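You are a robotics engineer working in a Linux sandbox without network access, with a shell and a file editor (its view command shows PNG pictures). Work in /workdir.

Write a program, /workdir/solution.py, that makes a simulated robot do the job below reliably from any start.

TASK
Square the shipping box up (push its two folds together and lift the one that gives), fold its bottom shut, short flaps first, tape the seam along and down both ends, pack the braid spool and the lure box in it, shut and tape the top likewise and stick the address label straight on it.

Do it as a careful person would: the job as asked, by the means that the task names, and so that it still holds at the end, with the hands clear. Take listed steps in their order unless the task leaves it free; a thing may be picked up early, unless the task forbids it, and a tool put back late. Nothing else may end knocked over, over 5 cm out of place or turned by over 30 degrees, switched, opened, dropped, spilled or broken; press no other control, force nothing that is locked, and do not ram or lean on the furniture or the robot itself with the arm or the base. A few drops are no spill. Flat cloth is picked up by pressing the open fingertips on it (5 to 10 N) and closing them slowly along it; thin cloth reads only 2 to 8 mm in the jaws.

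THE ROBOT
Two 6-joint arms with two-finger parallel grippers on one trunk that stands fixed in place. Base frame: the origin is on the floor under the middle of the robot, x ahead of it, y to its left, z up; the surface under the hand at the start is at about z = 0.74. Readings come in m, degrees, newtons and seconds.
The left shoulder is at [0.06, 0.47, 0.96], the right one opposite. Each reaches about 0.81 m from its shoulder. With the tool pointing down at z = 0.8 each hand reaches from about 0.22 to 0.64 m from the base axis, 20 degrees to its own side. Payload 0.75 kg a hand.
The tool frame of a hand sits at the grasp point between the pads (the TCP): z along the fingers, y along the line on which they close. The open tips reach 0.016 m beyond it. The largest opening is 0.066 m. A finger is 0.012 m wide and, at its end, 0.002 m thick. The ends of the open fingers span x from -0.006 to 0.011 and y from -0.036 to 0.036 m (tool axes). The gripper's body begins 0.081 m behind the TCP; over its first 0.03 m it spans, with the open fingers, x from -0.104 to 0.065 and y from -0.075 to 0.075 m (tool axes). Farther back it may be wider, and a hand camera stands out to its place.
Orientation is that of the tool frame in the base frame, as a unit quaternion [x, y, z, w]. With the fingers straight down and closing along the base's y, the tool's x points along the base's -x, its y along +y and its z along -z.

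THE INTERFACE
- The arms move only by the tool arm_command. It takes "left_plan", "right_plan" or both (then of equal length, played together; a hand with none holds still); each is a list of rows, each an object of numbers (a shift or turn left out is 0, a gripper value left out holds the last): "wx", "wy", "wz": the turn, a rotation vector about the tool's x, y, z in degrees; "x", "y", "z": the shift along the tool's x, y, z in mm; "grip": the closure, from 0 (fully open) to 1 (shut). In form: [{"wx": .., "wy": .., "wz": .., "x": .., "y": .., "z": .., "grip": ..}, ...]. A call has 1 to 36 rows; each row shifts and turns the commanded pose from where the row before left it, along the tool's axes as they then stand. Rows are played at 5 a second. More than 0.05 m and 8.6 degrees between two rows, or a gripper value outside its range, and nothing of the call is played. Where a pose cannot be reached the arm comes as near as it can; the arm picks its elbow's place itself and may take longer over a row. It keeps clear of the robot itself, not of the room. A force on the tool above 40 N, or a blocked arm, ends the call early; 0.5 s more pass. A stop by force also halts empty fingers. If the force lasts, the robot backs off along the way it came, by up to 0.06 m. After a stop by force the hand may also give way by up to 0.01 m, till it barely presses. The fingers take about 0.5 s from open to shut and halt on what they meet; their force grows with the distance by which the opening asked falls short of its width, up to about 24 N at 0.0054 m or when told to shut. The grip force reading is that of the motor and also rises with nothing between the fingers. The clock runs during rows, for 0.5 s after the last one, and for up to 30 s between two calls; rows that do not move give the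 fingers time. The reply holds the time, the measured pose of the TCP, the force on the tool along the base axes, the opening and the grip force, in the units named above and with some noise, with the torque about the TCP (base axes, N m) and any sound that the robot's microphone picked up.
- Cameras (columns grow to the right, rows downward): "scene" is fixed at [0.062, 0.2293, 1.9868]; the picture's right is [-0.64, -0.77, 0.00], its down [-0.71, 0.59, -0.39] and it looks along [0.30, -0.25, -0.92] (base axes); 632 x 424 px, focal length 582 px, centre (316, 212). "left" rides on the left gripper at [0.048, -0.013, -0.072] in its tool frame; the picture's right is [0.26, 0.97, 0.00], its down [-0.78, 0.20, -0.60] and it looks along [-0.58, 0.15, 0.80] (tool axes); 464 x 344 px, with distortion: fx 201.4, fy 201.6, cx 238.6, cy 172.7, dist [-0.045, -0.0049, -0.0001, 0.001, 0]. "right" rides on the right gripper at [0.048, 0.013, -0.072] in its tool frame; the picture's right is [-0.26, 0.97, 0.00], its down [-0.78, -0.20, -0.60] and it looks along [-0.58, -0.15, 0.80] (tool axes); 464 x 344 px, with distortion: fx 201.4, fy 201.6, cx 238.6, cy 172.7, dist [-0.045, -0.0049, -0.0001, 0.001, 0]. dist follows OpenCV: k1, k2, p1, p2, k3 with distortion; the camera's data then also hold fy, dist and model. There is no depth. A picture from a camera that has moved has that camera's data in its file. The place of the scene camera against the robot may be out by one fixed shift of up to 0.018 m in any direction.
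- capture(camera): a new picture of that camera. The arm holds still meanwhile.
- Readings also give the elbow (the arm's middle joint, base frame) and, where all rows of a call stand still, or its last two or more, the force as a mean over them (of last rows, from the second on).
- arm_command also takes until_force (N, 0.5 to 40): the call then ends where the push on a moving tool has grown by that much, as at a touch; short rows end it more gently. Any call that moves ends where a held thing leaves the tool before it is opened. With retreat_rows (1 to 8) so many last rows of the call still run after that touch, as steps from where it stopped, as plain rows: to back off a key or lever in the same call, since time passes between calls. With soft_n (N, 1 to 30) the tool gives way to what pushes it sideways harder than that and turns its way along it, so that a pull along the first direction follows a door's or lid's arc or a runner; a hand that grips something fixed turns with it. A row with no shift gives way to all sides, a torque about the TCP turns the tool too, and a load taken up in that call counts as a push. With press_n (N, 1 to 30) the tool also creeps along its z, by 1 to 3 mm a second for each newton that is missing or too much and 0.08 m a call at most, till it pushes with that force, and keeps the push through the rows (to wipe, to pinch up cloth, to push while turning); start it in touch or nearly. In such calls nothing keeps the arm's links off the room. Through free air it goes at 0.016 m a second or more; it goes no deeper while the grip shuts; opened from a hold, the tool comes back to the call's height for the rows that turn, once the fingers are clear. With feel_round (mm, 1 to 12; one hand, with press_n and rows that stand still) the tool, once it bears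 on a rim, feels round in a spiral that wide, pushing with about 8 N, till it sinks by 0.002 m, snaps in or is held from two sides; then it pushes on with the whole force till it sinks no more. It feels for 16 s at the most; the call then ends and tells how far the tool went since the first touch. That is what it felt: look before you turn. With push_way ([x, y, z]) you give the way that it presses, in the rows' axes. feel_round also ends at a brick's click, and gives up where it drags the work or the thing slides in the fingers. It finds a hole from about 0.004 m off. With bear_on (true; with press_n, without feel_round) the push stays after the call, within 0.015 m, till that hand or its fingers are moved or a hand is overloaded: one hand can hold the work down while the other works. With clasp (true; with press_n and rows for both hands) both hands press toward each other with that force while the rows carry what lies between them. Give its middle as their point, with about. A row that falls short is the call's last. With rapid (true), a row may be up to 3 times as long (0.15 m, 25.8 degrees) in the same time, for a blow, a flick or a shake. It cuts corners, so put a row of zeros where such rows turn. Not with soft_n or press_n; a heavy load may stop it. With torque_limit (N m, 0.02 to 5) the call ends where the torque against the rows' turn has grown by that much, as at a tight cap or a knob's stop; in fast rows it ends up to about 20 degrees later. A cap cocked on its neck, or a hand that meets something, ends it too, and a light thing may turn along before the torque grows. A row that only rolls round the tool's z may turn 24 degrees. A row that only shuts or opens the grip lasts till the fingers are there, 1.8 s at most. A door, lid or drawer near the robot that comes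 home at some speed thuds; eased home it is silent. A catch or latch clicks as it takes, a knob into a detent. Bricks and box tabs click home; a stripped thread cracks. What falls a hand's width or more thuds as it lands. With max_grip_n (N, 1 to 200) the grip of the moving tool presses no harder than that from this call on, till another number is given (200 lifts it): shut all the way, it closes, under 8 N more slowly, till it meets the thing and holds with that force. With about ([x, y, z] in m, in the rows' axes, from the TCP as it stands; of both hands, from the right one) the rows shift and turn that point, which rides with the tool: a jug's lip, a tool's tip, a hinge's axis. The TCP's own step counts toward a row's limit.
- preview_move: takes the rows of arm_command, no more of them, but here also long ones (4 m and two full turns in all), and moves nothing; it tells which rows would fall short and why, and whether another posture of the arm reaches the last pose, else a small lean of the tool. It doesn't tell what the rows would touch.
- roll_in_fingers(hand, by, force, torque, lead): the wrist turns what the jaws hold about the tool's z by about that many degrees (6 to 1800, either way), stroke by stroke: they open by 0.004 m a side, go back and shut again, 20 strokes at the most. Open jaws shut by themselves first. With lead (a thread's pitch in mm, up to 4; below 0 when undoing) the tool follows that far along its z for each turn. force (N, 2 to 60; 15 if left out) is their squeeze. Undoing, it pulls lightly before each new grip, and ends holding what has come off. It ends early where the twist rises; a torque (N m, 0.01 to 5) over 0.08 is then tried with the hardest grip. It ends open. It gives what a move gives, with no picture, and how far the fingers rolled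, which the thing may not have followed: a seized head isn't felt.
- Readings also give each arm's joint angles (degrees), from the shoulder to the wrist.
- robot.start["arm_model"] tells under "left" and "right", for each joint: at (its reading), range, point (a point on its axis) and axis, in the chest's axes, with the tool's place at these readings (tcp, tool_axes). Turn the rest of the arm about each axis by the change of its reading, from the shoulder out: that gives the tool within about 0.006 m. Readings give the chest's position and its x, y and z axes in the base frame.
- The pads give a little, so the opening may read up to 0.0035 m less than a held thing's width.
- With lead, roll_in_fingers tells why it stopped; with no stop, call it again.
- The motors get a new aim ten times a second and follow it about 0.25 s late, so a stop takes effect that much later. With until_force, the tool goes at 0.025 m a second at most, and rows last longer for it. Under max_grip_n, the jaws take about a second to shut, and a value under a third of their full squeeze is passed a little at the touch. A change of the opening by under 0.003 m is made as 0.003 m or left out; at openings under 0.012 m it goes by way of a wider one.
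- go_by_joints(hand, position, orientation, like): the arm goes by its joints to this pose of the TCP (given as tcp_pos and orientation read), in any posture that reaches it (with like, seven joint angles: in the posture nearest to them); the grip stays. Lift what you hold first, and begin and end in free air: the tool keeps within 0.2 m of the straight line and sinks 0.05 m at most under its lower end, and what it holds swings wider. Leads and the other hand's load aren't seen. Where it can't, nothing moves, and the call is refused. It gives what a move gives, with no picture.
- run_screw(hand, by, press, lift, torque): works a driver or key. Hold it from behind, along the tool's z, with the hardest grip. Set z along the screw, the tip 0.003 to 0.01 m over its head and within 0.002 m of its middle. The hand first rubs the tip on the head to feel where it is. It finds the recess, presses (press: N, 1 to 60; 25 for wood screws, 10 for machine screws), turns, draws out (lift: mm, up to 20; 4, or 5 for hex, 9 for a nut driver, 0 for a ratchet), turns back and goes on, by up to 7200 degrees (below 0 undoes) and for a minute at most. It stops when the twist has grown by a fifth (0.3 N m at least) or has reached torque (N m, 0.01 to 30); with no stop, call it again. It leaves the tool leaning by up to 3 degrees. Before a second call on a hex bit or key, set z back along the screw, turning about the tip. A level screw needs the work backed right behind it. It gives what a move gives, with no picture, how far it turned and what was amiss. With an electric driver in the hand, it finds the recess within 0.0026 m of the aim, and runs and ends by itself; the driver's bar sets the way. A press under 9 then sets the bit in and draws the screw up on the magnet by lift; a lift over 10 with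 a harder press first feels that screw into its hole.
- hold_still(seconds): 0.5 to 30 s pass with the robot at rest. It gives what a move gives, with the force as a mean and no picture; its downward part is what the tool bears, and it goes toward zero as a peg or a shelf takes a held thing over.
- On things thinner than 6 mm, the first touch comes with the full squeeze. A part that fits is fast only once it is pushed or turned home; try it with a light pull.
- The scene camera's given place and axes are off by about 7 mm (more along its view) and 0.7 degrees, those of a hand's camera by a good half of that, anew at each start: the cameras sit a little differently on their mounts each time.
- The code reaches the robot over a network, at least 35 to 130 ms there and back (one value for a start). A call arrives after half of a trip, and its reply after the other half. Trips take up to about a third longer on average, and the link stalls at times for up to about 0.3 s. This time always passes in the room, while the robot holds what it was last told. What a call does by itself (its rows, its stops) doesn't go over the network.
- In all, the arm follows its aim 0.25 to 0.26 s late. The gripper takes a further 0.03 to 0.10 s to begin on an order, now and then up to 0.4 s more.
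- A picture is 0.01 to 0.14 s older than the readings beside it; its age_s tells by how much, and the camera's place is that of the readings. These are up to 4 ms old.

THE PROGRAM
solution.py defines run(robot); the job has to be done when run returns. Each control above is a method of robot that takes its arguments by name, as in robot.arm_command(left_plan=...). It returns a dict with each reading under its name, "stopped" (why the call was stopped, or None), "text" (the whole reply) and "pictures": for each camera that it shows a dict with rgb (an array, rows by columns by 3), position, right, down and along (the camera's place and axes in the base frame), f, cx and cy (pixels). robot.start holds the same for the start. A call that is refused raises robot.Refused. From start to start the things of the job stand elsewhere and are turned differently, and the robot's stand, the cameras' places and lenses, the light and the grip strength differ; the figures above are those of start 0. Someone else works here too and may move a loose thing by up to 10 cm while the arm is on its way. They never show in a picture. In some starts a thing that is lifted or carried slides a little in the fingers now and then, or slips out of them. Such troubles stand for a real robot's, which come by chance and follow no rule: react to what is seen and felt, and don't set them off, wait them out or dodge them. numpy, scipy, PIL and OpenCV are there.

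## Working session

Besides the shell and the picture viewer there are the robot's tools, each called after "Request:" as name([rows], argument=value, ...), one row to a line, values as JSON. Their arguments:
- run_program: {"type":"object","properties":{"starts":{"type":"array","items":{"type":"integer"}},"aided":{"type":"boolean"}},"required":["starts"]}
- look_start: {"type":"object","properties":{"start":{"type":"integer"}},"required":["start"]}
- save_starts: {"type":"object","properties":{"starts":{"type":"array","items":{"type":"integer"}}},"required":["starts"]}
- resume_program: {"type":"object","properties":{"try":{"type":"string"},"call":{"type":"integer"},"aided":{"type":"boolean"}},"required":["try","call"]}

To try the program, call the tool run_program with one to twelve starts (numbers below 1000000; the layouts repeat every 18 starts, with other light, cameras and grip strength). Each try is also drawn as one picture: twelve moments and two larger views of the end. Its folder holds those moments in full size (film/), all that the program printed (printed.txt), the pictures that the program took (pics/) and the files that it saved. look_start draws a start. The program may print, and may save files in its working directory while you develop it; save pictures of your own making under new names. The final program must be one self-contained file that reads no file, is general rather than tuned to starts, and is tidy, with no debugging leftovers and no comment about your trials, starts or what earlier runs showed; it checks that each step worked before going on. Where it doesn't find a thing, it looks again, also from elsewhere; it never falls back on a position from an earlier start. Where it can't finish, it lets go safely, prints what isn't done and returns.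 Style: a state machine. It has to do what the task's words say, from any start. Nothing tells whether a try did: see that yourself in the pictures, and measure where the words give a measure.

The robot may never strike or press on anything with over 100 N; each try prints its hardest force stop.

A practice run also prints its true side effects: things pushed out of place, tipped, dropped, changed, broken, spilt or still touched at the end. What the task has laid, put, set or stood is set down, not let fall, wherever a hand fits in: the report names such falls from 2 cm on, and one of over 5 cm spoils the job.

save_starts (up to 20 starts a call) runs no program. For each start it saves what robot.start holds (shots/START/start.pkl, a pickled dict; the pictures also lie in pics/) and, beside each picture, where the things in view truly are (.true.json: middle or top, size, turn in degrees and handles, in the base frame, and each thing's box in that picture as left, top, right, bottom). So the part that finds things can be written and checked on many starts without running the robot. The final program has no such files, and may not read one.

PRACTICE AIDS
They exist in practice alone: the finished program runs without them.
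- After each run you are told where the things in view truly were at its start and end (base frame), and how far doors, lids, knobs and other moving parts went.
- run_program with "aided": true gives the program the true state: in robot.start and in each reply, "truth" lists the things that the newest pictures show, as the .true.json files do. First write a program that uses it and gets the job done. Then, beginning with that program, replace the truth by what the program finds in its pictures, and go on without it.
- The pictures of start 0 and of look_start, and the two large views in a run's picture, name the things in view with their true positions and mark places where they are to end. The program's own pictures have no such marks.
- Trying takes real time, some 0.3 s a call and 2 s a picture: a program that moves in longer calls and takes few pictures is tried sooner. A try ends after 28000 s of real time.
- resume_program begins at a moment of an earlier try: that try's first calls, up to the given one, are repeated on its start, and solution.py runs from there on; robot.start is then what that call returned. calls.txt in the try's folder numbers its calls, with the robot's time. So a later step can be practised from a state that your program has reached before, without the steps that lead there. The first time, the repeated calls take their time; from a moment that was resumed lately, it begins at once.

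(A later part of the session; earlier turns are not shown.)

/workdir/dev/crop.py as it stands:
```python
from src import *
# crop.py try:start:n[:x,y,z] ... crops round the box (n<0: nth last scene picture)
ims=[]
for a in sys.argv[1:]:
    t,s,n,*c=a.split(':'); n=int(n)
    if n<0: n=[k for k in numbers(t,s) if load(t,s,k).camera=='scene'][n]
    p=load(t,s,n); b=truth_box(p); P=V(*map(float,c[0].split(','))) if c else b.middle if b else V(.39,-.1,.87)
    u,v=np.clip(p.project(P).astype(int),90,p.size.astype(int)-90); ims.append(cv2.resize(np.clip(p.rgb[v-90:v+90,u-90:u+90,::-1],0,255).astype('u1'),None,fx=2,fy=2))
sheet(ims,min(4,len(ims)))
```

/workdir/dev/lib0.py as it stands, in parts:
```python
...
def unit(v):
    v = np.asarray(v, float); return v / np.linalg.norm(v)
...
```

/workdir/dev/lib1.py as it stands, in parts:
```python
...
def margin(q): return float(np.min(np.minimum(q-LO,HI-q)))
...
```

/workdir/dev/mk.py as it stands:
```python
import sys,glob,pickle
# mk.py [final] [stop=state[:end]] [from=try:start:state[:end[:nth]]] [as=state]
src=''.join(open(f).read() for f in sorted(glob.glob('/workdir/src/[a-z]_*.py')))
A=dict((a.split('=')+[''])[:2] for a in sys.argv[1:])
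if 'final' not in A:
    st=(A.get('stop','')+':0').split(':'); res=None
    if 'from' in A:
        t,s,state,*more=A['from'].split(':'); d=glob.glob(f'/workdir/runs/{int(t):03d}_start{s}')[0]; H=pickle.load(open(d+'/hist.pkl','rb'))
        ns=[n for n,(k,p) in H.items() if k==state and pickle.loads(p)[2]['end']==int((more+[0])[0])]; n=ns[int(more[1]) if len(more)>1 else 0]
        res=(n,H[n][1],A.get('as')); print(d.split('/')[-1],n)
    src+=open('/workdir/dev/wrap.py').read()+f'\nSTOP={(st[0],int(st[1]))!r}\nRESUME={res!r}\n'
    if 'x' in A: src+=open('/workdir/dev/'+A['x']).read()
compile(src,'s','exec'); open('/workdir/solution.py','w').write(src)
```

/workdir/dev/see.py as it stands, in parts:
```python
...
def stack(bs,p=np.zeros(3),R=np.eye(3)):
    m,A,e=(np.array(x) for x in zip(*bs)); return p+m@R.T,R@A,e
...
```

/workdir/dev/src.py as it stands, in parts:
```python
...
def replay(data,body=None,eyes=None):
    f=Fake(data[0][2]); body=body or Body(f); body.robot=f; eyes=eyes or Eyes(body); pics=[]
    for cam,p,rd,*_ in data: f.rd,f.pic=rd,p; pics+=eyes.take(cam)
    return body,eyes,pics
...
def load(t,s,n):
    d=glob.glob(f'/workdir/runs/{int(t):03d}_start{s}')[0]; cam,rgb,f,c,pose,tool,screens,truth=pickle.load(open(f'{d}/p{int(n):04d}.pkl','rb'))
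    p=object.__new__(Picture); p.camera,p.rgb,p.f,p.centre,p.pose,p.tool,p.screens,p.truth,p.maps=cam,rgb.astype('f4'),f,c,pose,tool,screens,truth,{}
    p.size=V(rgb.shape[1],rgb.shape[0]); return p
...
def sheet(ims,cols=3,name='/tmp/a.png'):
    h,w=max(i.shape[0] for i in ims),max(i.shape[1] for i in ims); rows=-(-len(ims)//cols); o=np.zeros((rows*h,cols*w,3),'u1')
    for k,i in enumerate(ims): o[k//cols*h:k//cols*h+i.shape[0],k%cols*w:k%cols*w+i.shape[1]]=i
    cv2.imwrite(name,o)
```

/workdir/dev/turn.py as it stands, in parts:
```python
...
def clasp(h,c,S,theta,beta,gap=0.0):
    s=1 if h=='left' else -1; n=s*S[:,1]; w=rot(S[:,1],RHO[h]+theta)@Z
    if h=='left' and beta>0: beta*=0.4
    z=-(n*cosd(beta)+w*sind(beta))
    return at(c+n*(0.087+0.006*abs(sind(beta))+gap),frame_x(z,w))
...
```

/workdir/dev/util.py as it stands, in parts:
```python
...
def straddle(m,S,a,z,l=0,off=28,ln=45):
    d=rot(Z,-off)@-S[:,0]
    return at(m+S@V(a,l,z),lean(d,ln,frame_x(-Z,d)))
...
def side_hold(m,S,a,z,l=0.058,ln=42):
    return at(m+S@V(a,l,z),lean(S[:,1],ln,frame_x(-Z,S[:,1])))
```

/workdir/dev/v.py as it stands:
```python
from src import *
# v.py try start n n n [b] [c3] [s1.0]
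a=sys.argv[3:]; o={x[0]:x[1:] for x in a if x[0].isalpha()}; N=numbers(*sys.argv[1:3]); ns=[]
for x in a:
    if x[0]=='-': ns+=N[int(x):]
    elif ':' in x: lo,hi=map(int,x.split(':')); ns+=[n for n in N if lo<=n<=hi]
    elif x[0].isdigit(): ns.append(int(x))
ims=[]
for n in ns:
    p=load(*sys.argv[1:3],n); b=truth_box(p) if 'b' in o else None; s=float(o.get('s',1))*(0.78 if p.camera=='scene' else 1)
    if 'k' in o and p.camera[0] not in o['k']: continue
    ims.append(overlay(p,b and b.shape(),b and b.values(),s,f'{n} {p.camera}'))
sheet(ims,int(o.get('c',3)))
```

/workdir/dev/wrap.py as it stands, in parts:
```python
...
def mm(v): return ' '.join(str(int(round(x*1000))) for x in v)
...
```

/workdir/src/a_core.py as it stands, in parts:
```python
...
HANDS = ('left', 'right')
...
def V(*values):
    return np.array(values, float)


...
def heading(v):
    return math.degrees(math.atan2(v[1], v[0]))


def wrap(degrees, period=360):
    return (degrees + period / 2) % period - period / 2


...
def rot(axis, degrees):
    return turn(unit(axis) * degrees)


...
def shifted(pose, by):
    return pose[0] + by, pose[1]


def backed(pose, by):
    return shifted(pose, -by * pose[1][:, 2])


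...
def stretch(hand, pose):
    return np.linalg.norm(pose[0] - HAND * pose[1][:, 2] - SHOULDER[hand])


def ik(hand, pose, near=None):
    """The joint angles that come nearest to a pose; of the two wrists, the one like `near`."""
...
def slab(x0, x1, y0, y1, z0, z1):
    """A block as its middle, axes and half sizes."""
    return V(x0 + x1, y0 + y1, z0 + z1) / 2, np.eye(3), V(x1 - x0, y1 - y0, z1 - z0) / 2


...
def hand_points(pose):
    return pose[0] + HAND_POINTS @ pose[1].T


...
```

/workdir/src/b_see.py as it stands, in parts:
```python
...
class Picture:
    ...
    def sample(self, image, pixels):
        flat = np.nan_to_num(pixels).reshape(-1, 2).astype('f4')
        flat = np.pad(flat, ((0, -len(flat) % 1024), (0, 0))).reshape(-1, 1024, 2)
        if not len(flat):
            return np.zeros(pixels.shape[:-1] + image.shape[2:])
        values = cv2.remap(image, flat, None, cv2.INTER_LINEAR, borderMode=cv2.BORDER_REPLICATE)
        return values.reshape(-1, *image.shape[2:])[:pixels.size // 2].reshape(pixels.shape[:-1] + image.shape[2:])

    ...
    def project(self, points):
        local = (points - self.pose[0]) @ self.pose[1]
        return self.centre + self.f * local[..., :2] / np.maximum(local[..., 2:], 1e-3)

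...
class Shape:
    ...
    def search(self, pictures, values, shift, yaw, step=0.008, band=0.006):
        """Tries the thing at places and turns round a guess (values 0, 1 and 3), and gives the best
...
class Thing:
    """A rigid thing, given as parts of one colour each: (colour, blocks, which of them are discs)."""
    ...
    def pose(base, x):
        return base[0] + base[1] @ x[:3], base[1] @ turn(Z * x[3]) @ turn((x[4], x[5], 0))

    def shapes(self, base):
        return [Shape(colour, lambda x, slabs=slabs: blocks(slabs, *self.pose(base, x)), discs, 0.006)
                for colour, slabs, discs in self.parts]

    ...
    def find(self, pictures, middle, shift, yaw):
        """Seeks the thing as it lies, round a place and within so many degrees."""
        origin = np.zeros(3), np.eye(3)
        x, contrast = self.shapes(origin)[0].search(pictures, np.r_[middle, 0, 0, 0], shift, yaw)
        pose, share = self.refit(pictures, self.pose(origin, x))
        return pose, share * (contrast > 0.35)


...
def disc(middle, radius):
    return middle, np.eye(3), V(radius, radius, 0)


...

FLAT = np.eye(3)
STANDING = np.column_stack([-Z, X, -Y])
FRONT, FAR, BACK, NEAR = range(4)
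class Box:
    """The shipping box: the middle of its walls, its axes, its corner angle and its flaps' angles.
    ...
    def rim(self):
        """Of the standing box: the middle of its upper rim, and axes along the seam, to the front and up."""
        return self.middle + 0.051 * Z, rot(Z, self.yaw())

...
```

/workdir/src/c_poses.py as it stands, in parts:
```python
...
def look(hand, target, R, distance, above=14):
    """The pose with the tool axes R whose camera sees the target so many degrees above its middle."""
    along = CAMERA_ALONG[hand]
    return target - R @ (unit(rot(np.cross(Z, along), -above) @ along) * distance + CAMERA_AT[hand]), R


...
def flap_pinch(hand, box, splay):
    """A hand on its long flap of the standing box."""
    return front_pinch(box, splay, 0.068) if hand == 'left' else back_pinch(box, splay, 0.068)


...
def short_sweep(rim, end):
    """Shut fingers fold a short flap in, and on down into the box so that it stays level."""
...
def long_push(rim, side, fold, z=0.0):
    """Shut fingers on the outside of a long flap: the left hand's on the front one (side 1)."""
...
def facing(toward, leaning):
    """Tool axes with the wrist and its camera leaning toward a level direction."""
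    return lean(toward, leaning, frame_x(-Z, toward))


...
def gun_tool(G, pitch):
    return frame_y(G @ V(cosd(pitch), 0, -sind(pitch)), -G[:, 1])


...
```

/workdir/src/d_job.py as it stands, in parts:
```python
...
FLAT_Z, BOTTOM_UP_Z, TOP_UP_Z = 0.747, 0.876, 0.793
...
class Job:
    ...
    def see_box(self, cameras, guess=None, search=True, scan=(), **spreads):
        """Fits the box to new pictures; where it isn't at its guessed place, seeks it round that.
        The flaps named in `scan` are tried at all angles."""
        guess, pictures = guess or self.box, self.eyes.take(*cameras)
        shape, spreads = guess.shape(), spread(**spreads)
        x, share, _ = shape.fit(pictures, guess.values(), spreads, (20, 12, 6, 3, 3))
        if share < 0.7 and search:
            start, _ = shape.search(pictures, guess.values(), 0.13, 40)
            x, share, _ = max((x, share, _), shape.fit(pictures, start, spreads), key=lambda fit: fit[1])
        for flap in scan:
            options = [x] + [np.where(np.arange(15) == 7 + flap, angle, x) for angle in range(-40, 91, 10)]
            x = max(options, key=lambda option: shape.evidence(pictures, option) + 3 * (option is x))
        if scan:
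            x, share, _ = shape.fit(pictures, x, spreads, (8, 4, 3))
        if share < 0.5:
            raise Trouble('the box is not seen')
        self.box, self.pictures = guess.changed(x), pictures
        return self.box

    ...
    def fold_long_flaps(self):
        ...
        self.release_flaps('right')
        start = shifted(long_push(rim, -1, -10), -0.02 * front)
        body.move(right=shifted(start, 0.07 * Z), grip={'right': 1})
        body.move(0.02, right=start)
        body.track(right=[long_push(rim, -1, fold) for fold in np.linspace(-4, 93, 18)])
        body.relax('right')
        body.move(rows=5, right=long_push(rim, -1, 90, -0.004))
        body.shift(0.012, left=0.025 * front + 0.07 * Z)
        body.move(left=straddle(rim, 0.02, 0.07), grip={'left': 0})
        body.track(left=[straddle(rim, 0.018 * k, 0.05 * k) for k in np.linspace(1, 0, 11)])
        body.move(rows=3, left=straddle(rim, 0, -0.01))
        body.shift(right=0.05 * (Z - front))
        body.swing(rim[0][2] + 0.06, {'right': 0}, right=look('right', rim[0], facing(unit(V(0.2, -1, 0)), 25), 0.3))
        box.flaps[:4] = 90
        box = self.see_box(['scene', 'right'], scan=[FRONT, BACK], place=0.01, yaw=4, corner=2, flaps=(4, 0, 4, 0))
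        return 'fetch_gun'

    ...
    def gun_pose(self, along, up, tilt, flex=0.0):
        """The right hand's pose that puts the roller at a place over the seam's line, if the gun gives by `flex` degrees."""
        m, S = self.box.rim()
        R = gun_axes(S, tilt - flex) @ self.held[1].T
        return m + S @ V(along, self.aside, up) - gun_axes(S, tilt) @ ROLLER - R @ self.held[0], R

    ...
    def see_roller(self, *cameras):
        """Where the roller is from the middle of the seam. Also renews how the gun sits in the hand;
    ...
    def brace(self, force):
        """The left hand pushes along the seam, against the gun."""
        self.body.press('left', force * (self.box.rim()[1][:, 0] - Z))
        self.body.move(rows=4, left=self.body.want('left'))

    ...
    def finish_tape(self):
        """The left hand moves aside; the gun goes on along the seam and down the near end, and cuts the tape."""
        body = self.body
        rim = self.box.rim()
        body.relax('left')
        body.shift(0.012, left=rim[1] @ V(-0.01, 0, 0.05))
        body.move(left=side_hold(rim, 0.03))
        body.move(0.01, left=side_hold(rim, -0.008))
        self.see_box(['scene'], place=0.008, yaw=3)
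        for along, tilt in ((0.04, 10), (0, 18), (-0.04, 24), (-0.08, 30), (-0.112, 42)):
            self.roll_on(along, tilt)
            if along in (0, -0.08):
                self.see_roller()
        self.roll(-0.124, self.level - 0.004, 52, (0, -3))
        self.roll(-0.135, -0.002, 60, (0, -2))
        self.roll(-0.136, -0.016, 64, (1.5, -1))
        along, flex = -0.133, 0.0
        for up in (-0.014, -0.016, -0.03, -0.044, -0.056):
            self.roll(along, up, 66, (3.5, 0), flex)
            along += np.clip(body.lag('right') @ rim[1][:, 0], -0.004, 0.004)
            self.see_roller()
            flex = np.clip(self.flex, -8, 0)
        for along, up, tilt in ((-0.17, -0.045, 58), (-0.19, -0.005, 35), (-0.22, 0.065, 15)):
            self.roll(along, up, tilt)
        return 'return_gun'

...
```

```bash
cd /workdir && C=150 dev/G 83 0 '#192' 42 | head -30; cd dev; python3 crop.py 83:0:-1
```

```text
#192 t402 |r 209 39 1112 e -3 -1 1 F 0 -9 -1 GUN 8 5 -1 psi 41 de 1 Q -120 11 15 tilt 42 off 3
    ['heard: rip']
#193 t404 |r 172 62 1081 e -7 -2 -5 F 1 -10 -7 GUN 9 5 -1 psi 41 de 0 Q -140 5 0 tilt 50 off 2 || 389 -101 876 yaw -35 c88 [90 90 90 90]
#194 t406 |r 151 81 1049 e -6 -2 -4 F 3 -12 -6 GUN 10 5 -1 psi 40 de 0 Q -147 12 -13 tilt 59 off 3
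#195 t407 |r 152 84 1029 e 3 -5 1 F 1 -9 -5 GUN 10 5 0 psi 40 de -0 Q -136 13 -21 tilt 63 off 2 || 390 -101 876 yaw -35 c88 [90 90 90 90]
#196 t408 |r 153 83 1027 e 5 -6 3 F -1 -6 -3 GUN 10 5 0 psi 40 de -3 Q -137 12 -22 tilt 63 off 1 || 392 -101 876 yaw -35 c88 [90 90 90 90]
   roller -132 3 -23 held 13 -1 1 43 aside 7 flex -4 < 0.42>
#198 t410 |r 155 82 1023 e 3 -6 1 F -3 2 -3 GUN 10 5 0 psi 41 de -6 Q -136 9 -27 tilt 63 off -1 || 394 -102 876 yaw -34 c88 [90 90 90 90]
    ['heard: rip']
   roller -131 2 -28 held 13 -1 1 43 aside 8 flex -7 < 0.46>
#200 t411 |r 153 83 1011 e -2 -3 3 F -5 4 -1 GUN 10 5 -1 psi 43 de -8 Q -138 5 -34 tilt 65 off -2 || 398 -101 876 yaw -33 c88 [90 90 90 90]
   roller -127 9 -34 held 13 -1 1 43 aside 7 flex -9 < 0.35>
#202 t412 |r 151 83 997 e -4 -3 4 F -7 5 -1 GUN 10 6 0 psi 42 de -7 Q -135 5 -42 tilt 67 off -2
    ['heard: rip']
   roller -128 9 -45 held 13 -1 1 43 aside 7 flex -9 < 0.35>
#204 t414 |r 151 84 984 e -3 -3 3 F -5 4 -1 GUN 11 5 -1 psi 42 de -7 Q -136 5 -55 tilt 67 off -2
   roller -128 9 -58 held 13 -1 1 43 aside 7 flex -9 < 0.32>
#206 t416 |r 128 101 1010 e -5 -1 -6 F -0 2 -8 GUN 12 6 0 psi 43 de -7 Q -200 7 -72 tilt 51 off -1
#207 t419 |r 162 75 1097 e -6 0 -8 F -1 4 -7 GUN 13 5 2 psi 40 de -6 Q -224 14 -24 tilt 29 off 1
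    ['heard: snap']
#208 t422 |r 194 56 1190 e -5 2 -3 F -1 1 -8 GUN 14 5 4 psi 41 de -3 Q -246 19 57 tilt 12 off 2
== return_gun end 0 at call 208 cpu 2
#209 t423 |l 405 -22 974 e 5 3 -6 F 0 -2 -5 w65.8 g0 || 396 -98 876 yaw -33 c88 [90 90 90 90]
#210 t429 |l 302 421 1049 e 2 1 -1 F 5 -1 1 w65.8 g0 || 396 -98 876 yaw -33 c88 [90 ? 90 90]
#211 t431 |r 221 -212 1189 e 0 2 3 F 1 4 0 GUN 12 2 4 psi 40 de -1 Q -116 -186 62 tilt -1 off 4 || 396 -98 876 yaw -33 c88 [90 90 90 90]
#212 t433 |r 384 -329 1148 e 0 1 -1 F -5 -0 -9 GUN 12 0 4 psi 40 de -0 Q 87 -195 21 tilt -1 off 3
#213 t441 |r 400 -466 1071 e 0 14 1 F -6 0 -9 GUN 16 -1 3 psi 40 de -0 Q 308 -189 5 tilt 24 off 37 || 396 -97 876 yaw -33 c88 [90 90 90 ?]
#214 t442 |r 398 -479 1069 e -2 1 -1 F -6 1 -8 GUN 15 -2 2 psi 40 de -1 Q 340 -242 -3 tilt 32 off 26
   roller 352 -224 -3 held 13 -1 1 43 aside -200 flex 0 < 0.37>
#216 t444 |r 430 -506 922 e -1 0 -1 F 0 0 -2 GUN 15 -2 2 psi 40 de -1 Q 383 -250 -151 tilt 32 off 26 || 396 -97 876 yaw -33 c88 [? 90 90 ?]
```

View /tmp/a.png

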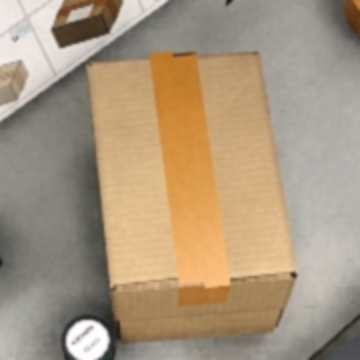

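```bash
cd /workdir && C=150 dev/G 83 0 '#186' 12 | head -9; python3 - <<'E'
s=open('src/d_job.py').read()
s=s.replace('''            if along in (0, -0.08):
                self.see_roller()''','''            if along in (0, -0.08, -0.112):
                self.see_roller('left')''')
s=s.replace("        along, flex = -0.133, 0.0\n","        self.brace(-2)\n        along, flex = -0.133, 0.0\n")
s=s.replace("force * (self.box.rim()[1][:, 0] - Z))","force * self.box.rim()[1][:, 0] - abs(force) * Z)")
open('src/d_job.py','w').write(s)
E
python3 dev/mk.py from=82:0:finish_tape
```

```text
#186 t393 |r 423 -112 1142 e 0 -1 0 F 6 4 6 GUN 8 2 1 psi 41 de 0 Q 40 13 15 tilt 10 off 3
    ['heard: rip, rip']
#187 t395 |r 365 -72 1140 e -2 -1 0 F 4 4 4 GUN 9 3 0 psi 41 de 1 Q -3 11 15 tilt 19 off 3
    ['heard: rip']
   roller -10 1 14 held 13 -1 1 43 aside 2 flex -3 < 0.44>
#189 t397 |r 315 -37 1136 e -3 -2 0 F -1 -6 -2 GUN 8 4 -1 psi 41 de 0 Q -45 9 16 tilt 24 off 2 || 389 -100 876 yaw -35 c88 [90 90 90 90]
    ['heard: rip']
#190 t400 |r 266 -3 1131 e -3 -2 1 F -1 -7 -3 GUN 8 4 0 psi 41 de 1 Q -85 9 16 tilt 30 off 2
    ['heard: rip']
082_start0 181
```

Request:
resume_program(try="082_start0", call=181, aided=true)

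```text
start 0: the program ran to its end; ended at 470 s after 49 calls; force stops 0; side effects: none; picture: runs/084_start0/film.png
truly, at the start (base frame, m): shipping box middle [0.4, -0.09, 0.742], turned -90.0 degrees; braid spool middle [0.358, 0.067, 0.76], turned -87.0 degrees; shipping box inside top [0.355, -0.09, 0.828], turned -90.0 degrees; lure box middle [0.29, 0.14, 0.757], turned -87.0 degrees; address label middle [0.52, 0.14, 0.815], turned -90.0 degrees; shipping box front bottom flap middle [0.306, -0.09, 0.742], turned to 0.0 degrees (shut 90.0, open 0.0); shipping box left bottom flap middle [0.31, -0.055, 0.749], turned to 0.0 degrees (shut 90.0, open 0.0); shipping box back bottom flap middle [0.306, -0.26, 0.752], turned to 0.0 degrees (shut 90.0, open 0.0); shipping box left wall middle [0.4, -0.055, 0.749], turned to 2.0 degrees (shut 90.0, open 0.0); shipping box back wall middle [0.4, -0.26, 0.752], turned to 178.0 degrees (shut 90.0, open 0.0); shipping box front top flap middle [0.494, -0.09, 0.742], turned to 0.0 degrees (shut 90.0, open 0.0); shipping box left top flap middle [0.49, -0.055, 0.749], turned to 0.0 degrees (shut 90.0, open 0.0); shipping box back top flap middle [0.494, -0.26, 0.752], turned to 0.0 degrees (shut 90.0, open 0.0); label feeder middle [0.546, 0.14, 0.777], turned -90.0 degrees; red tape gun middle [0.414, -0.491, 0.769], turned 10.0 degrees; leaflet middle [0.734, -0.175, 0.873], turned -90.0 degrees
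truly, at the end (base frame, m): shipping box middle [0.444, -0.029, 0.876], turned 145.0 degrees; braid spool middle [0.358, 0.068, 0.76], turned -87.0 degrees; shipping box inside top [0.394, -0.1, 0.921], turned 145.0 degrees; lure box middle [0.29, 0.14, 0.757], turned -87.0 degrees; address label middle [0.52, 0.14, 0.815], turned -90.0 degrees; shipping box left bottom flap middle [0.457, -0.142, 0.923], turned to 90.0 degrees (shut 90.0, open 0.0); shipping box left wall middle [0.492, -0.168, 0.876], turned to 87.7 degrees (shut 90.0, open 0.0); shipping box back bottom flap middle [0.364, -0.133, 0.927], turned to 90.2 degrees (shut 90.0, open 0.0); shipping box front bottom flap middle [0.419, -0.065, 0.927], turned to 90.3 degrees (shut 90.0, open 0.0); shipping box back wall middle [0.34, -0.168, 0.876], turned to 92.3 degrees (shut 90.0, open 0.0); shipping box left top flap middle [0.492, -0.168, 0.787], turned to -0.1 degrees (shut 90.0, open 0.0); shipping box right bottom flap middle [0.326, -0.055, 0.923], turned to 90.0 degrees (shut 90.0, open 0.0); shipping box back top flap middle [0.34, -0.167, 0.783], turned to 1.4 degrees (shut 90.0, open 0.0); leaflet middle [0.734, -0.175, 0.873], turned -90.0 degrees; shipping box front top flap middle [0.443, -0.029, 0.783], turned to 0.6 degrees (shut 90.0, open 0.0); shipping box right wall middle [0.291, -0.029, 0.876], turned to 87.7 degrees (shut 90.0, open 0.0)
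truly, parts that move: shipping box front bottom flap turns from 90 (shut) to 0 (open) degrees: 0 at the start, 0 to 90.3 on the way, 90.3 at the end; shipping box left bottom flap turns from 90 (shut) to 0 (open) degrees: 0 at the start, 0 to 90 on the way, 90 at the end; shipping box back bottom flap turns from 90 (shut) to 0 (open) degrees: 0 at the start, 0 to 90.3 on the way, 90.2 at the end; shipping box left wall turns from 90 (shut) to 0 (open) degrees: 2 at the start, 2 to 87.7 on the way, 87.7 at the end; shipping box back wall turns from 90 (shut) to 0 (open) degrees: 178 at the start, 92.2 to 178 on the way, 92.3 at the end; shipping box front top flap turns from 90 (shut) to 0 (open) degrees: 0 at the start, -1 to 0.6 on the way, 0.6 at the end; shipping box left top flap turns from 90 (shut) to 0 (open) degrees: 0 at the start, -0.1 to 0 on the way, -0.1 at the end; shipping box back top flap turns from 90 (shut) to 0 (open) degrees: 0 at the start, 0 to 1.4 on the way, 1.4 at the end
```

```bash
cd /workdir && C=130 dev/G 84 0 '#186' 50 | grep -v heard | head -22; cd dev; python3 v.py 84 0 186:196 kl s0.8
```

```text
#186 t392 |r 422 -112 1142 e 0 -1 1 F 5 4 4 GUN 8 3 1 psi 41 de 0 Q 38 13 15 tilt 10 off 3
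#187 t395 |r 364 -72 1140 e -3 -1 1 F 3 4 3 GUN 8 3 0 psi 41 de 0 Q -7 10 15 tilt 18 off 2
   roller -7 0 12 held 11 -1 4 44 aside 2 flex -1 < 0.38>
#190 t397 |r 313 -41 1136 e -2 -2 0 F -1 -7 -3 GUN 8 4 0 psi 41 de 0 Q -46 8 15 tilt 24 off 3 || 389 -101 876 yaw -35 c88 [90 90 9
#191 t399 |r 263 -6 1131 e -3 -2 1 F 0 -8 -3 GUN 9 4 0 psi 41 de 0 Q -88 10 15 tilt 30 off 3
   roller -98 0 14 held 5 -2 3 45 aside 3 flex -4 < 0.39>
#194 t402 |r 207 32 1112 e -2 -1 3 F 1 -7 -1 GUN 9 5 -1 psi 41 de 1 Q -116 12 15 tilt 43 off 5
   roller -114 9 13 held 7 -1 6 43 aside 1 flex 0 < 0.55>
#197 t404 |r 168 54 1082 e -7 -1 -4 F 2 -10 -6 GUN 9 5 -2 psi 41 de 0 Q -139 -5 2 tilt 51 off 1
#198 t406 |r 146 73 1050 e -6 -2 -4 F 3 -11 -6 GUN 8 5 -2 psi 41 de 1 Q -147 -2 -10 tilt 59 off 2
#199 t407 |r 148 77 1027 e 4 -5 -1 F 2 -10 -4 GUN 8 5 -2 psi 41 de 1 Q -136 0 -18 tilt 64 off 1
#200 t409 |l 403 -28 946 e 2 -3 15 F 1 2 14 w66.0 g0
#201 t410 |r 149 76 1028 e 5 -6 4 F -2 -6 -4 GUN 8 5 -2 psi 42 de -4 Q -138 -3 -22 tilt 63 off -0
   roller -122 -1 -16 held 11 0 10 43 aside 7 flex -1 < 0.49>
#203 t411 |r 150 78 1026 e 6 -7 1 F -2 -10 -4 GUN 8 5 -2 psi 42 de -4 Q -136 -4 -21 tilt 64 off -1
   roller -122 -1 -17 held 11 0 10 43 aside 7 flex -3 < 0.53>
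#205 t412 |r 150 78 1014 e 4 -5 3 F -4 3 -1 GUN 8 5 -3 psi 44 de -6 Q -137 -8 -34 tilt 63 off -2
   roller -121 1 -29 held 11 0 10 43 aside 7 flex -4 < 0.41>
#207 t414 |r 151 78 999 e 1 -3 3 F -6 4 -1 GUN 8 4 -2 psi 44 de -7 Q -137 -6 -49 tilt 63 off -2 || 390 -101 876 yaw -35 c88 [90 90
   roller -121 1 -45 held 11 0 10 43 aside 6 flex -5 < 0.37>
#209 t415 |r 150 76 987 e -2 -2 3 F -6 3 -2 GUN 8 4 -2 psi 44 de -7 Q -136 -8 -59 tilt 64 off -2 || 391 -102 876 yaw -35 c88 [90 9
   roller -121 3 -56 held 11 0 10 43 aside 5 flex -5 < 0.40>
```

View /tmp/a.png

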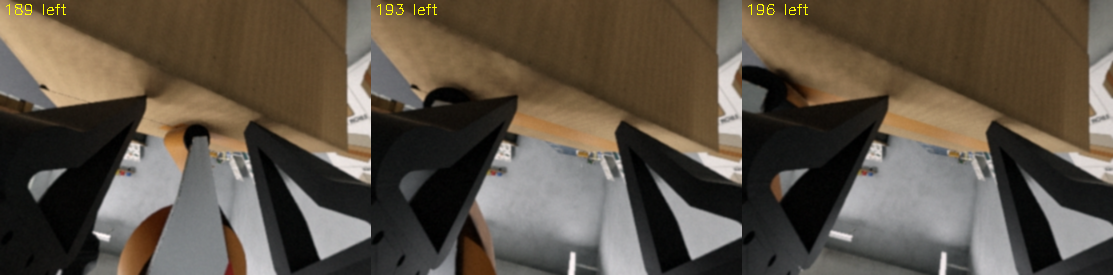

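```bash
cd /workdir/dev && python3 v.py 84 0 188 195 206 kr s1.0
```

```text
(no output)
```

View /tmp/a.png

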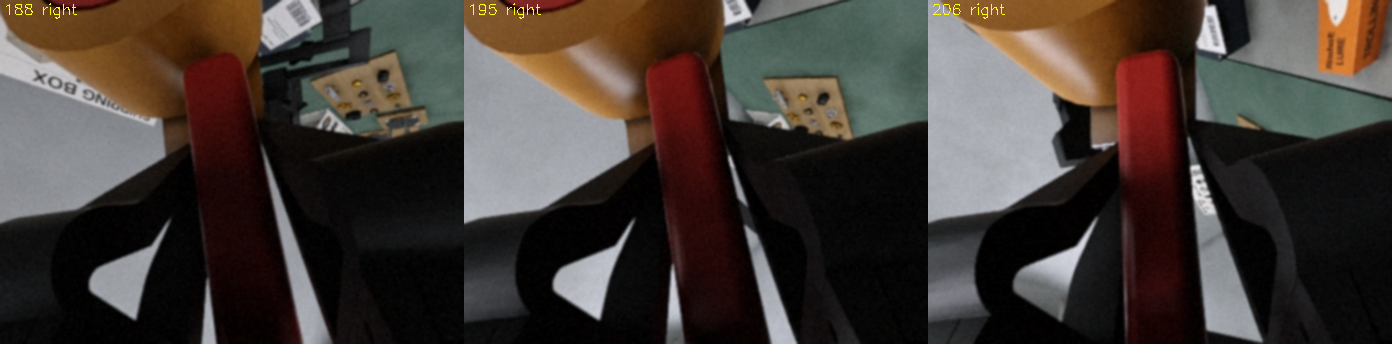

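```bash
cd /workdir && python3 - <<'E'
s=open('src/d_job.py').read()
s=s.replace('''            if along in (0, -0.08, -0.112):
                self.see_roller('left')''','''            if along in (0, -0.08):
                self.see_roller()''')
open('src/d_job.py','w').write(s)
s=open('src/b_see.py').read()
s=s.replace('''
FLAT = np.eye(3)''','''LURE = Thing(('orange', [slab(-0.065, 0.065, -0.0225, 0.0225, 0, 0.035)], ()))
SPOOL = Thing(('white', [disc(0.04 * Z, 0.022)], (0,)))
LABEL = Thing(('white', [slab(-0.057, 0.057, -0.038, 0.038, -0.0001, 0.0001)], ()))

FLAT = np.eye(3)''')
open('src/b_see.py','w').write(s)
E
cd dev; cat > g1.py <<'E'
from src import *
ims=[]
for s in range(18):
    st=pickle.load(open(f'../shots/{s}/start.pkl','rb')); T=json.load(open(f'../shots/{s}/pics/000_scene.true.json')); T={t['name']:t for t in T}
    body,eyes,(p,)=replay([('scene',st['pictures']['scene'],st)])
    o=f'{s} cam {p.pose[0].round(2)} f{p.f:.0f}'
    for name,th,mid,sh,yaw in (('lure box',LURE,V(0.38,0.16,0.74),0.22,90),('braid spool',SPOOL,V(0.38,0.16,0.74),0.22,0),('address label',LABEL,V(0.57,0.15,0.815),0.14,40)):
        t0=time.time(); x,c=th.shapes((np.zeros(3),np.eye(3)))[0].search([p],np.r_[mid,0,0,0],sh,yaw); pose,share=th.find([p],mid,sh,yaw); t=T.get(name)
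        o+=f" | {mm(pose[0][:2]-t['centre'][:2]) if t else '?'} {wrap(heading(pose[1][:,0])-t['yaw'],90) if t and yaw else 0:.0f} c{c:.2f} s{share:.2f}"
    print(o)
    u,v=np.meshgrid(np.arange(0.42,-0.02,-0.002),np.arange(0.76,0.2,-0.002)); ims.append(np.clip(p.sample(p.rgb,p.project(np.stack([v,u,0*u+0.78],-1)))[...,::-1],0,255).astype('u1'))
sheet(ims,6)
E
python3 g1.py
```

```text
Traceback (most recent call last):
  File "/workdir/dev/g1.py", line 4, in <module>
    st=pickle.load(open(f'../shots/{s}/start.pkl','rb')); T=json.load(open(f'../shots/{s}/pics/000_scene.true.json')); T={t['name']:t for t in T}
                                                                                                                          ~^^^^^^^^
TypeError: string indices must be integers, not 'str'
```

View /tmp/a.png

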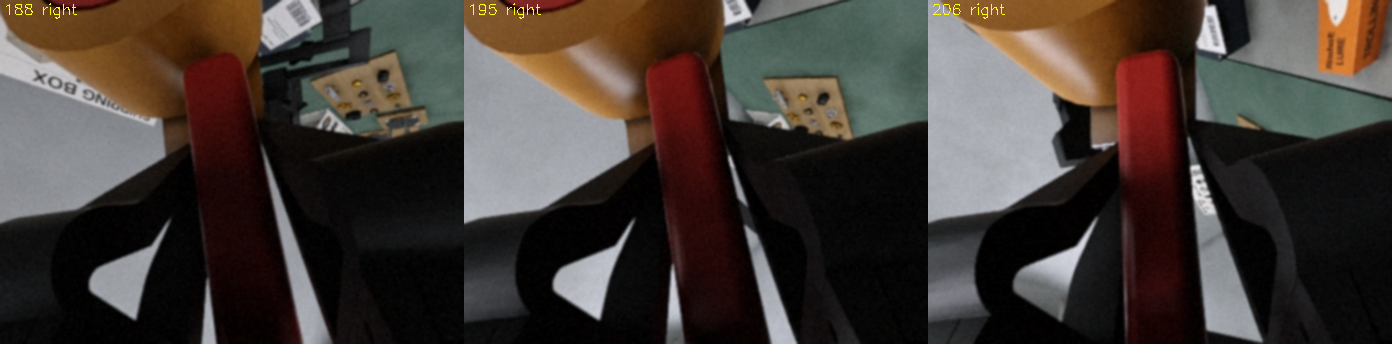

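```bash
cd /workdir/dev; sed -i "s/for t in T}/for t in T['things']}/" g1.py; python3 g1.py
```

```text
0 cam [0.06 0.23 1.99] f582 | 11 7 0 c0.45 s0.82 | 233 100 0 c0.29 s0.00 | 18 11 0 c0.29 s0.00
1 cam [0.21 0.01 1.75] f489 | -1 11 1 c0.58 s0.74 | 0 9 0 c0.55 s1.00 | 4 9 0 c0.49 s0.50
2 cam [ 0.22 -0.32  1.69] f468 | 42 44 -3 c0.24 s0.00 | 160 -9 0 c0.33 s0.00 | 7 5 0 c0.32 s0.00
3 cam [ 0.05 -0.35  2.01] f582 | -3 17 1 c0.59 s0.78 | -1 17 0 c0.49 s1.00 | 1 16 -0 c0.59 s0.54
4 cam [0.23 0.   1.72] f469 | 1 0 -0 c0.29 s0.00 | 1 -1 0 c0.68 s1.00 | 3 0 -0 c0.63 s0.95
5 cam [0.23 0.03 1.72] f448 | 126 -198 -42 c0.07 s0.00 | 137 99 0 c0.22 s0.00 | 5 4 -0 c0.60 s0.88
6 cam [0.23 0.2  1.71] f416 | -187 -200 30 c0.16 s0.00 | 7 1 0 c0.27 s0.00 | 13 3 0 c0.28 s0.00
7 cam [0.03 0.07 2.04] f582 | -9 7 0 c0.84 s0.86 | -8 6 0 c0.71 s1.00 | -6 4 0 c0.51 s1.00
8 cam [ 0.15 -0.72  1.4 ] f519 | 5 11 0 c0.92 s0.99 | 7 9 0 c0.58 s0.78 | -109 -70 -19 c0.24 s0.00
9 cam [ 0.06 -0.16  1.72] f471 | 4 14 2 c0.94 s1.00 | 5 15 0 c0.70 s1.00 | 9 17 2 c0.72 s1.00
10 cam [-0.02 -0.08  2.04] f582 | 7 10 0 c0.76 s1.00 | 7 12 0 c0.35 s0.75 | 129 -138 -12 c0.23 s0.00
11 cam [ 0.28 -0.23  1.73] f512 | 6 8 2 c0.72 s0.94 | 9 12 0 c0.61 s0.91 | 9 13 1 c0.63 s0.48
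12 cam [ 0.31 -0.07  1.73] f375 | -2 -7 -1 c0.74 s1.00 | -3 -6 0 c0.47 s1.00 | -2 -6 -1 c0.60 s0.97
13 cam [ 0.08 -0.1   1.67] f582 | 20 -1 -0 c0.87 s0.99 | 20 -1 0 c0.65 s1.00 | 21 -2 -0 c0.65 s0.95
14 cam [ 0.04 -0.4   2.  ] f582 | -5 0 0 c0.28 s0.00 | 126 27 0 c0.23 s0.00 | -3 1 0 c0.66 s1.00
15 cam [0.21 0.09 1.69] f446 | 24 3 0 c0.76 s1.00 | -204 76 0 c0.30 s0.00 | 25 4 0 c0.69 s1.00
16 cam [0.24 0.04 1.72] f483 | 11 16 2 c0.28 s0.00 | 16 15 0 c0.50 s1.00 | 17 14 1 c0.62 s0.77
17 cam [0.09 0.89 1.49] f582 | 3 -12 -1 c0.99 s1.00 | 2 -12 0 c0.57 s0.84 | 8 -16 -1 c0.60 s0.76
```

View /tmp/a.png

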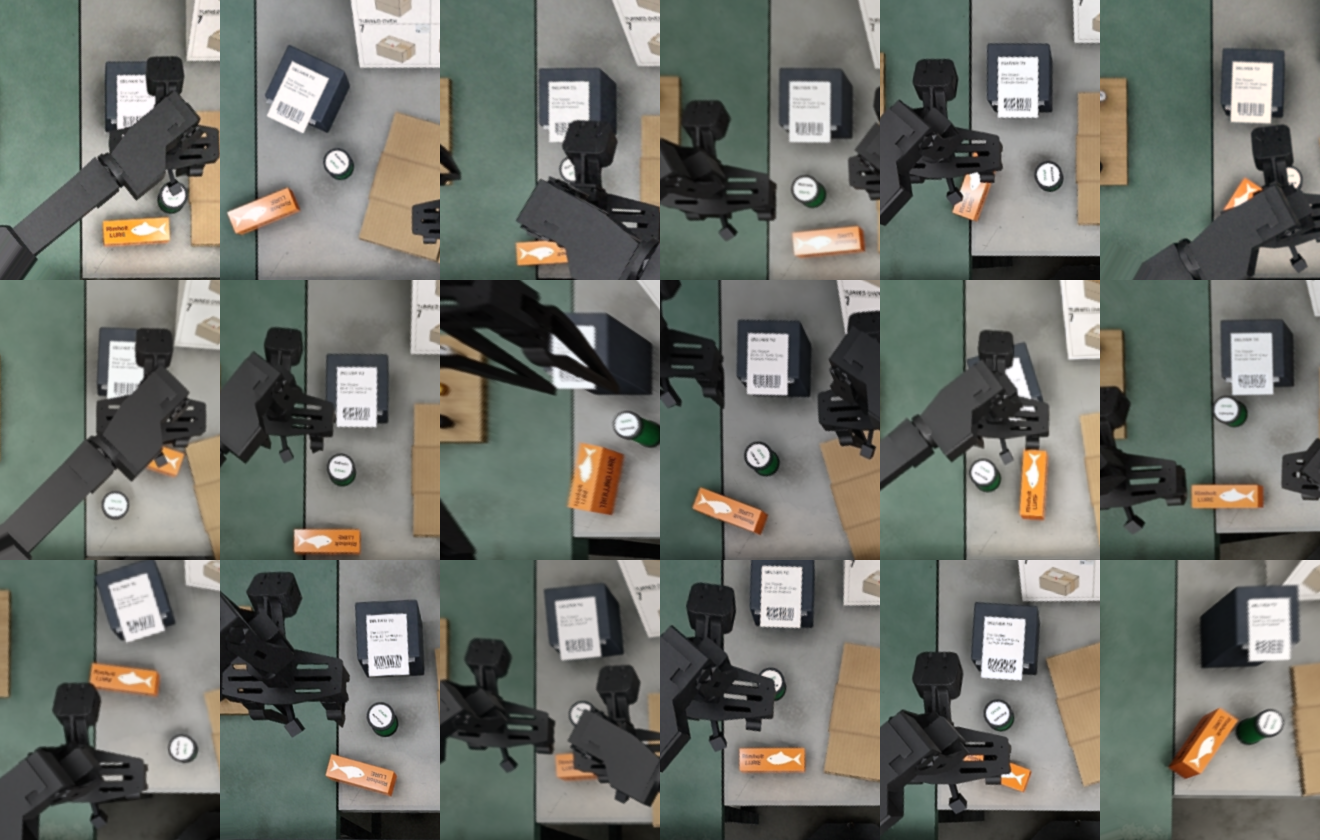

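```bash
cd /workdir/dev; cat > g2.py <<'E'
from src import *
def rep(name,hand,poses):
    poses=poses if isinstance(poses,list) else [poses]
    ms=[margin(hand,p) for p in poses]; i=int(np.argmin(ms)); q=ik(hand,poses[i]); hp=np.vstack([hand_points(p)[2:] for p in poses]); k=hp[hp[:,0]<0.2]
    print(f"{name:22s} {hand[0]} margin {min(ms):5.1f} at {i}/{len(poses)} q {q.round()} st {stretch(hand,poses[i]):.3f} low {mm(hp[hp[:,2].argmin()])}", f"keep {k[:,2].min():.3f}" if len(k) else '')
for z in (TOP_UP_Z,):
    b=Box((0.39,-0.105,z),rot(Z,-35)@STANDING); rim=b.rim(); m,S=rim
    rep('short',"left",short_sweep(rim,-1)); rep('short','right',short_sweep(rim,1))
    for h in HANDS: rep('pinch',h,[backed(flap_pinch(h,b,s),k) for s in (0,20) for k in (0,0.055)])
    rep('long','left',[long_push(rim,1,f) for f in range(-10,93,6)]); rep('long','right',[long_push(rim,-1,f) for f in range(-10,93,6)])
    rep('straddle','left',[straddle(rim,0.02,0.07),straddle(rim,0,0)]); rep('side','left',[side_hold(rim,0.03),side_hold(rim,0)])
    j=object.__new__(Job); j.box=b; j.aside=0; j.held=(V(0.011,0,0),gun_tool(np.eye(3),42).T)
    for a in ((0.16,0.035,0,0),(0.155,-0.05,-15,0),(0.136,-0.048,-14,6.5),(0.11,0.014,0,0),(-0.112,0.014,42,0),(-0.133,-0.056,66,-8),(-0.17,-0.045,58,0),(-0.22,0.065,15,0)): rep(str(a),'right',j.gun_pose(*a))
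for z in (BOTTOM_UP_Z,TOP_UP_Z):
    b=Box((0.39,-0.105,z),rot(Z,-35)@STANDING); rim=b.rim(); m,S=rim
    rep('far look','right',look('right', m + S @ V(0.12, 0, -0.02), facing(unit(S[:, 0] - 0.5 * S[:, 1]), 22), 0.2, 25))
    rep('near look','left',look('left', m + S @ V(-0.12, 0, -0.02), facing(unit(-S[:, 0] + 0.3 * S[:, 1]), 25), 0.24, 20))
print()
c0=V(0.39,-0.102,0.865)
K=[(c0,-35,0,45),(c0+Z*0.04,-35,0,38),(V(0.38,-0.04,0.99),0,0,0),(V(0.38,-0.04,0.99),0,-90,0),(V(0.38,-0.04,0.99),0,-180,0),(V(0.36,-0.10,0.9),0,-180,-35),(V(0.36,-0.10,0.804),0,-180,-45)]
for a,b in zip(K,K[1:]):
    for h in HANDS: rep(str(b[1:]),h,[clasp(h,*[x+(y-x)*k for x,y in zip(a,b)]) for k in np.linspace(0,1,9)])
for h in HANDS: rep('in',h,shifted(clasp(h,*K[0],0.03),0.09*Z)); rep('out',h,shifted(clasp(h,*K[-1],0.03),0.14*Z))
E
python3 g2.py
```

```text
short                  l margin  -2.3 at 0/35 q [ -75.   26.   86.   26.   52. -177.] st 0.481 low 291 -115 868 keep 0.958
short                  r margin   6.6 at 0/35 q [22. 48. 47. 25. 95.  1.] st 0.576 low 414 -201 868 
pinch                  l margin   1.6 at 1/4 q [-56.  46.  35.   0.  98. -21.] st 0.593 low 446 114 967 
pinch                  r margin  42.3 at 1/4 q [45. 11. 93.  0. 75. 80.] st 0.457 low 277 -284 967 
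long                   l margin  34.1 at 13/18 q [-56.  32.  85. -24.  29.  22.] st 0.484 low 315 42 872 
long                   r margin  -0.2 at 17/18 q [  53.   14.  130.  174.   12. -175.] st 0.308 low 270 -186 852 keep 0.988
straddle               l margin  22.5 at 0/2 q [-57.  37.  72. -10.  27.  13.] st 0.523 low 348 -12 855 
side                   l margin  18.1 at 0/2 q [-44.  44.  66. -45.  57.  84.] st 0.538 low 431 64 861 
(0.16, 0.035, 0, 0)    r margin  23.8 at 0/1 q [ 20.  17.  74.  27.  56. -44.] st 0.519 low 499 -288 1082 
(0.155, -0.05, -15, 0) r margin  22.5 at 0/1 q [ 12.  31.  72.  44.  59. -54.] st 0.523 low 537 -315 981 
(0.136, -0.048, -14, 6.5) r margin  24.1 at 0/1 q [ 13.  30.  74.  47.  61. -52.] st 0.518 low 519 -303 984 
(0.11, 0.014, 0, 0)    r margin  33.9 at 0/1 q [ 26.  12.  85.  26.  48. -41.] st 0.485 low 458 -259 1061 
(-0.112, 0.014, 42, 0) r margin  35.1 at 0/1 q [ 90.  20.  86. -60.  66.  41.] st 0.481 low 100 38 1027 keep 1.027
(-0.133, -0.056, 66, -8) r margin  17.9 at 0/1 q [101.  52.  70. -78.  86.  43.] st 0.529 low 47 76 845 keep 0.845
(-0.17, -0.045, 58, 0) r margin  19.5 at 0/1 q [101.  45.  68. -69.  81.  44.] st 0.533 low 21 93 904 keep 0.904
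(-0.22, 0.065, 15, 0)  r margin  24.8 at 0/1 q [ 86.  13.  75. -34.  63.  32.] st 0.515 low 143 -39 1113 keep 1.113
far look               r margin   5.3 at 0/1 q [ 22.  37.  45.  22. 100. -93.] st 0.580 low 552 -287 1064 
near look              l margin  36.7 at 0/1 q [-72.   7.  88.  10.  62. -23.] st 0.476 low 178 100 1076 keep 1.076
far look               r margin  14.5 at 0/1 q [ 22.  36.  61.  22.  85. -99.] st 0.550 low 552 -287 981 
near look              l margin  48.8 at 0/1 q [-72.  11.  99.  12.  47. -26.] st 0.435 low 178 100 993 keep 0.993

(-35, 0, 38)           l margin   9.4 at 8/9 q [-35.  53.  53. -64.  73. -60.] st 0.567 low 540 102 848 
(-35, 0, 38)           r margin  39.4 at 8/9 q [ 26.   3. 139.  99.  41.  82.] st 0.269 low 247 -313 872 
(0, 0, 0)              l margin   9.4 at 0/9 q [-35.  53.  53. -64.  73. -60.] st 0.567 low 542 97 873 
(0, 0, 0)              r margin  39.4 at 0/9 q [ 26.   3. 139.  99.  41.  82.] st 0.269 low 282 -289 892 
(0, -90, 0)            l margin  46.0 at 0/9 q [ -33.   24.  113. -115.   68.  -20.] st 0.382 low 414 168 885 
(0, -90, 0)            r margin  49.4 at 0/9 q [ 22.  19. 122. 107.  77.  67.] st 0.346 low 387 -248 880 
(0, -180, 0)           l margin  15.0 at 8/9 q [ -33.   24.  113. -115.   68.  160.] st 0.382 low 403 153 919 
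(0, -180, 0)           r margin  49.4 at 0/9 q [ 22.  19. 122. 107.  77. -23.] st 0.346 low 385 -233 915 
(0, -180, -35)         l margin  15.0 at 0/9 q [ -33.   24.  113. -115.   68.  160.] st 0.382 low 362 101 892 
(0, -180, -35)         r margin  49.0 at 8/9 q [ 16.  21. 114.  66.  72. -97.] st 0.379 low 356 -301 893 
(0, -180, -45)         l margin  27.5 at 8/9 q [ -52.   34.  105. -108.   16.  147.] st 0.413 low 357 102 815 
(0, -180, -45)         r margin  36.2 at 8/9 q [  19.   34.  109.   60.   65. -100.] st 0.398 low 366 -302 814 
in                     l margin   8.0 at 0/1 q [-33.  48.  50. -57.  76. -68.] st 0.571 low 557 127 938 
out                    l margin  56.3 at 0/1 q [-50.  14. 106. -50.  23.  88.] st 0.410 low 357 132 955 
in                     r margin  42.9 at 0/1 q [ 23.  -9. 135.  70.  46. 112.] st 0.286 low 230 -337 962 
out                    r margin  46.5 at 0/1 q [ 14.  15. 107.  52.  79. -83.] st 0.405 low 366 -332 954 
```

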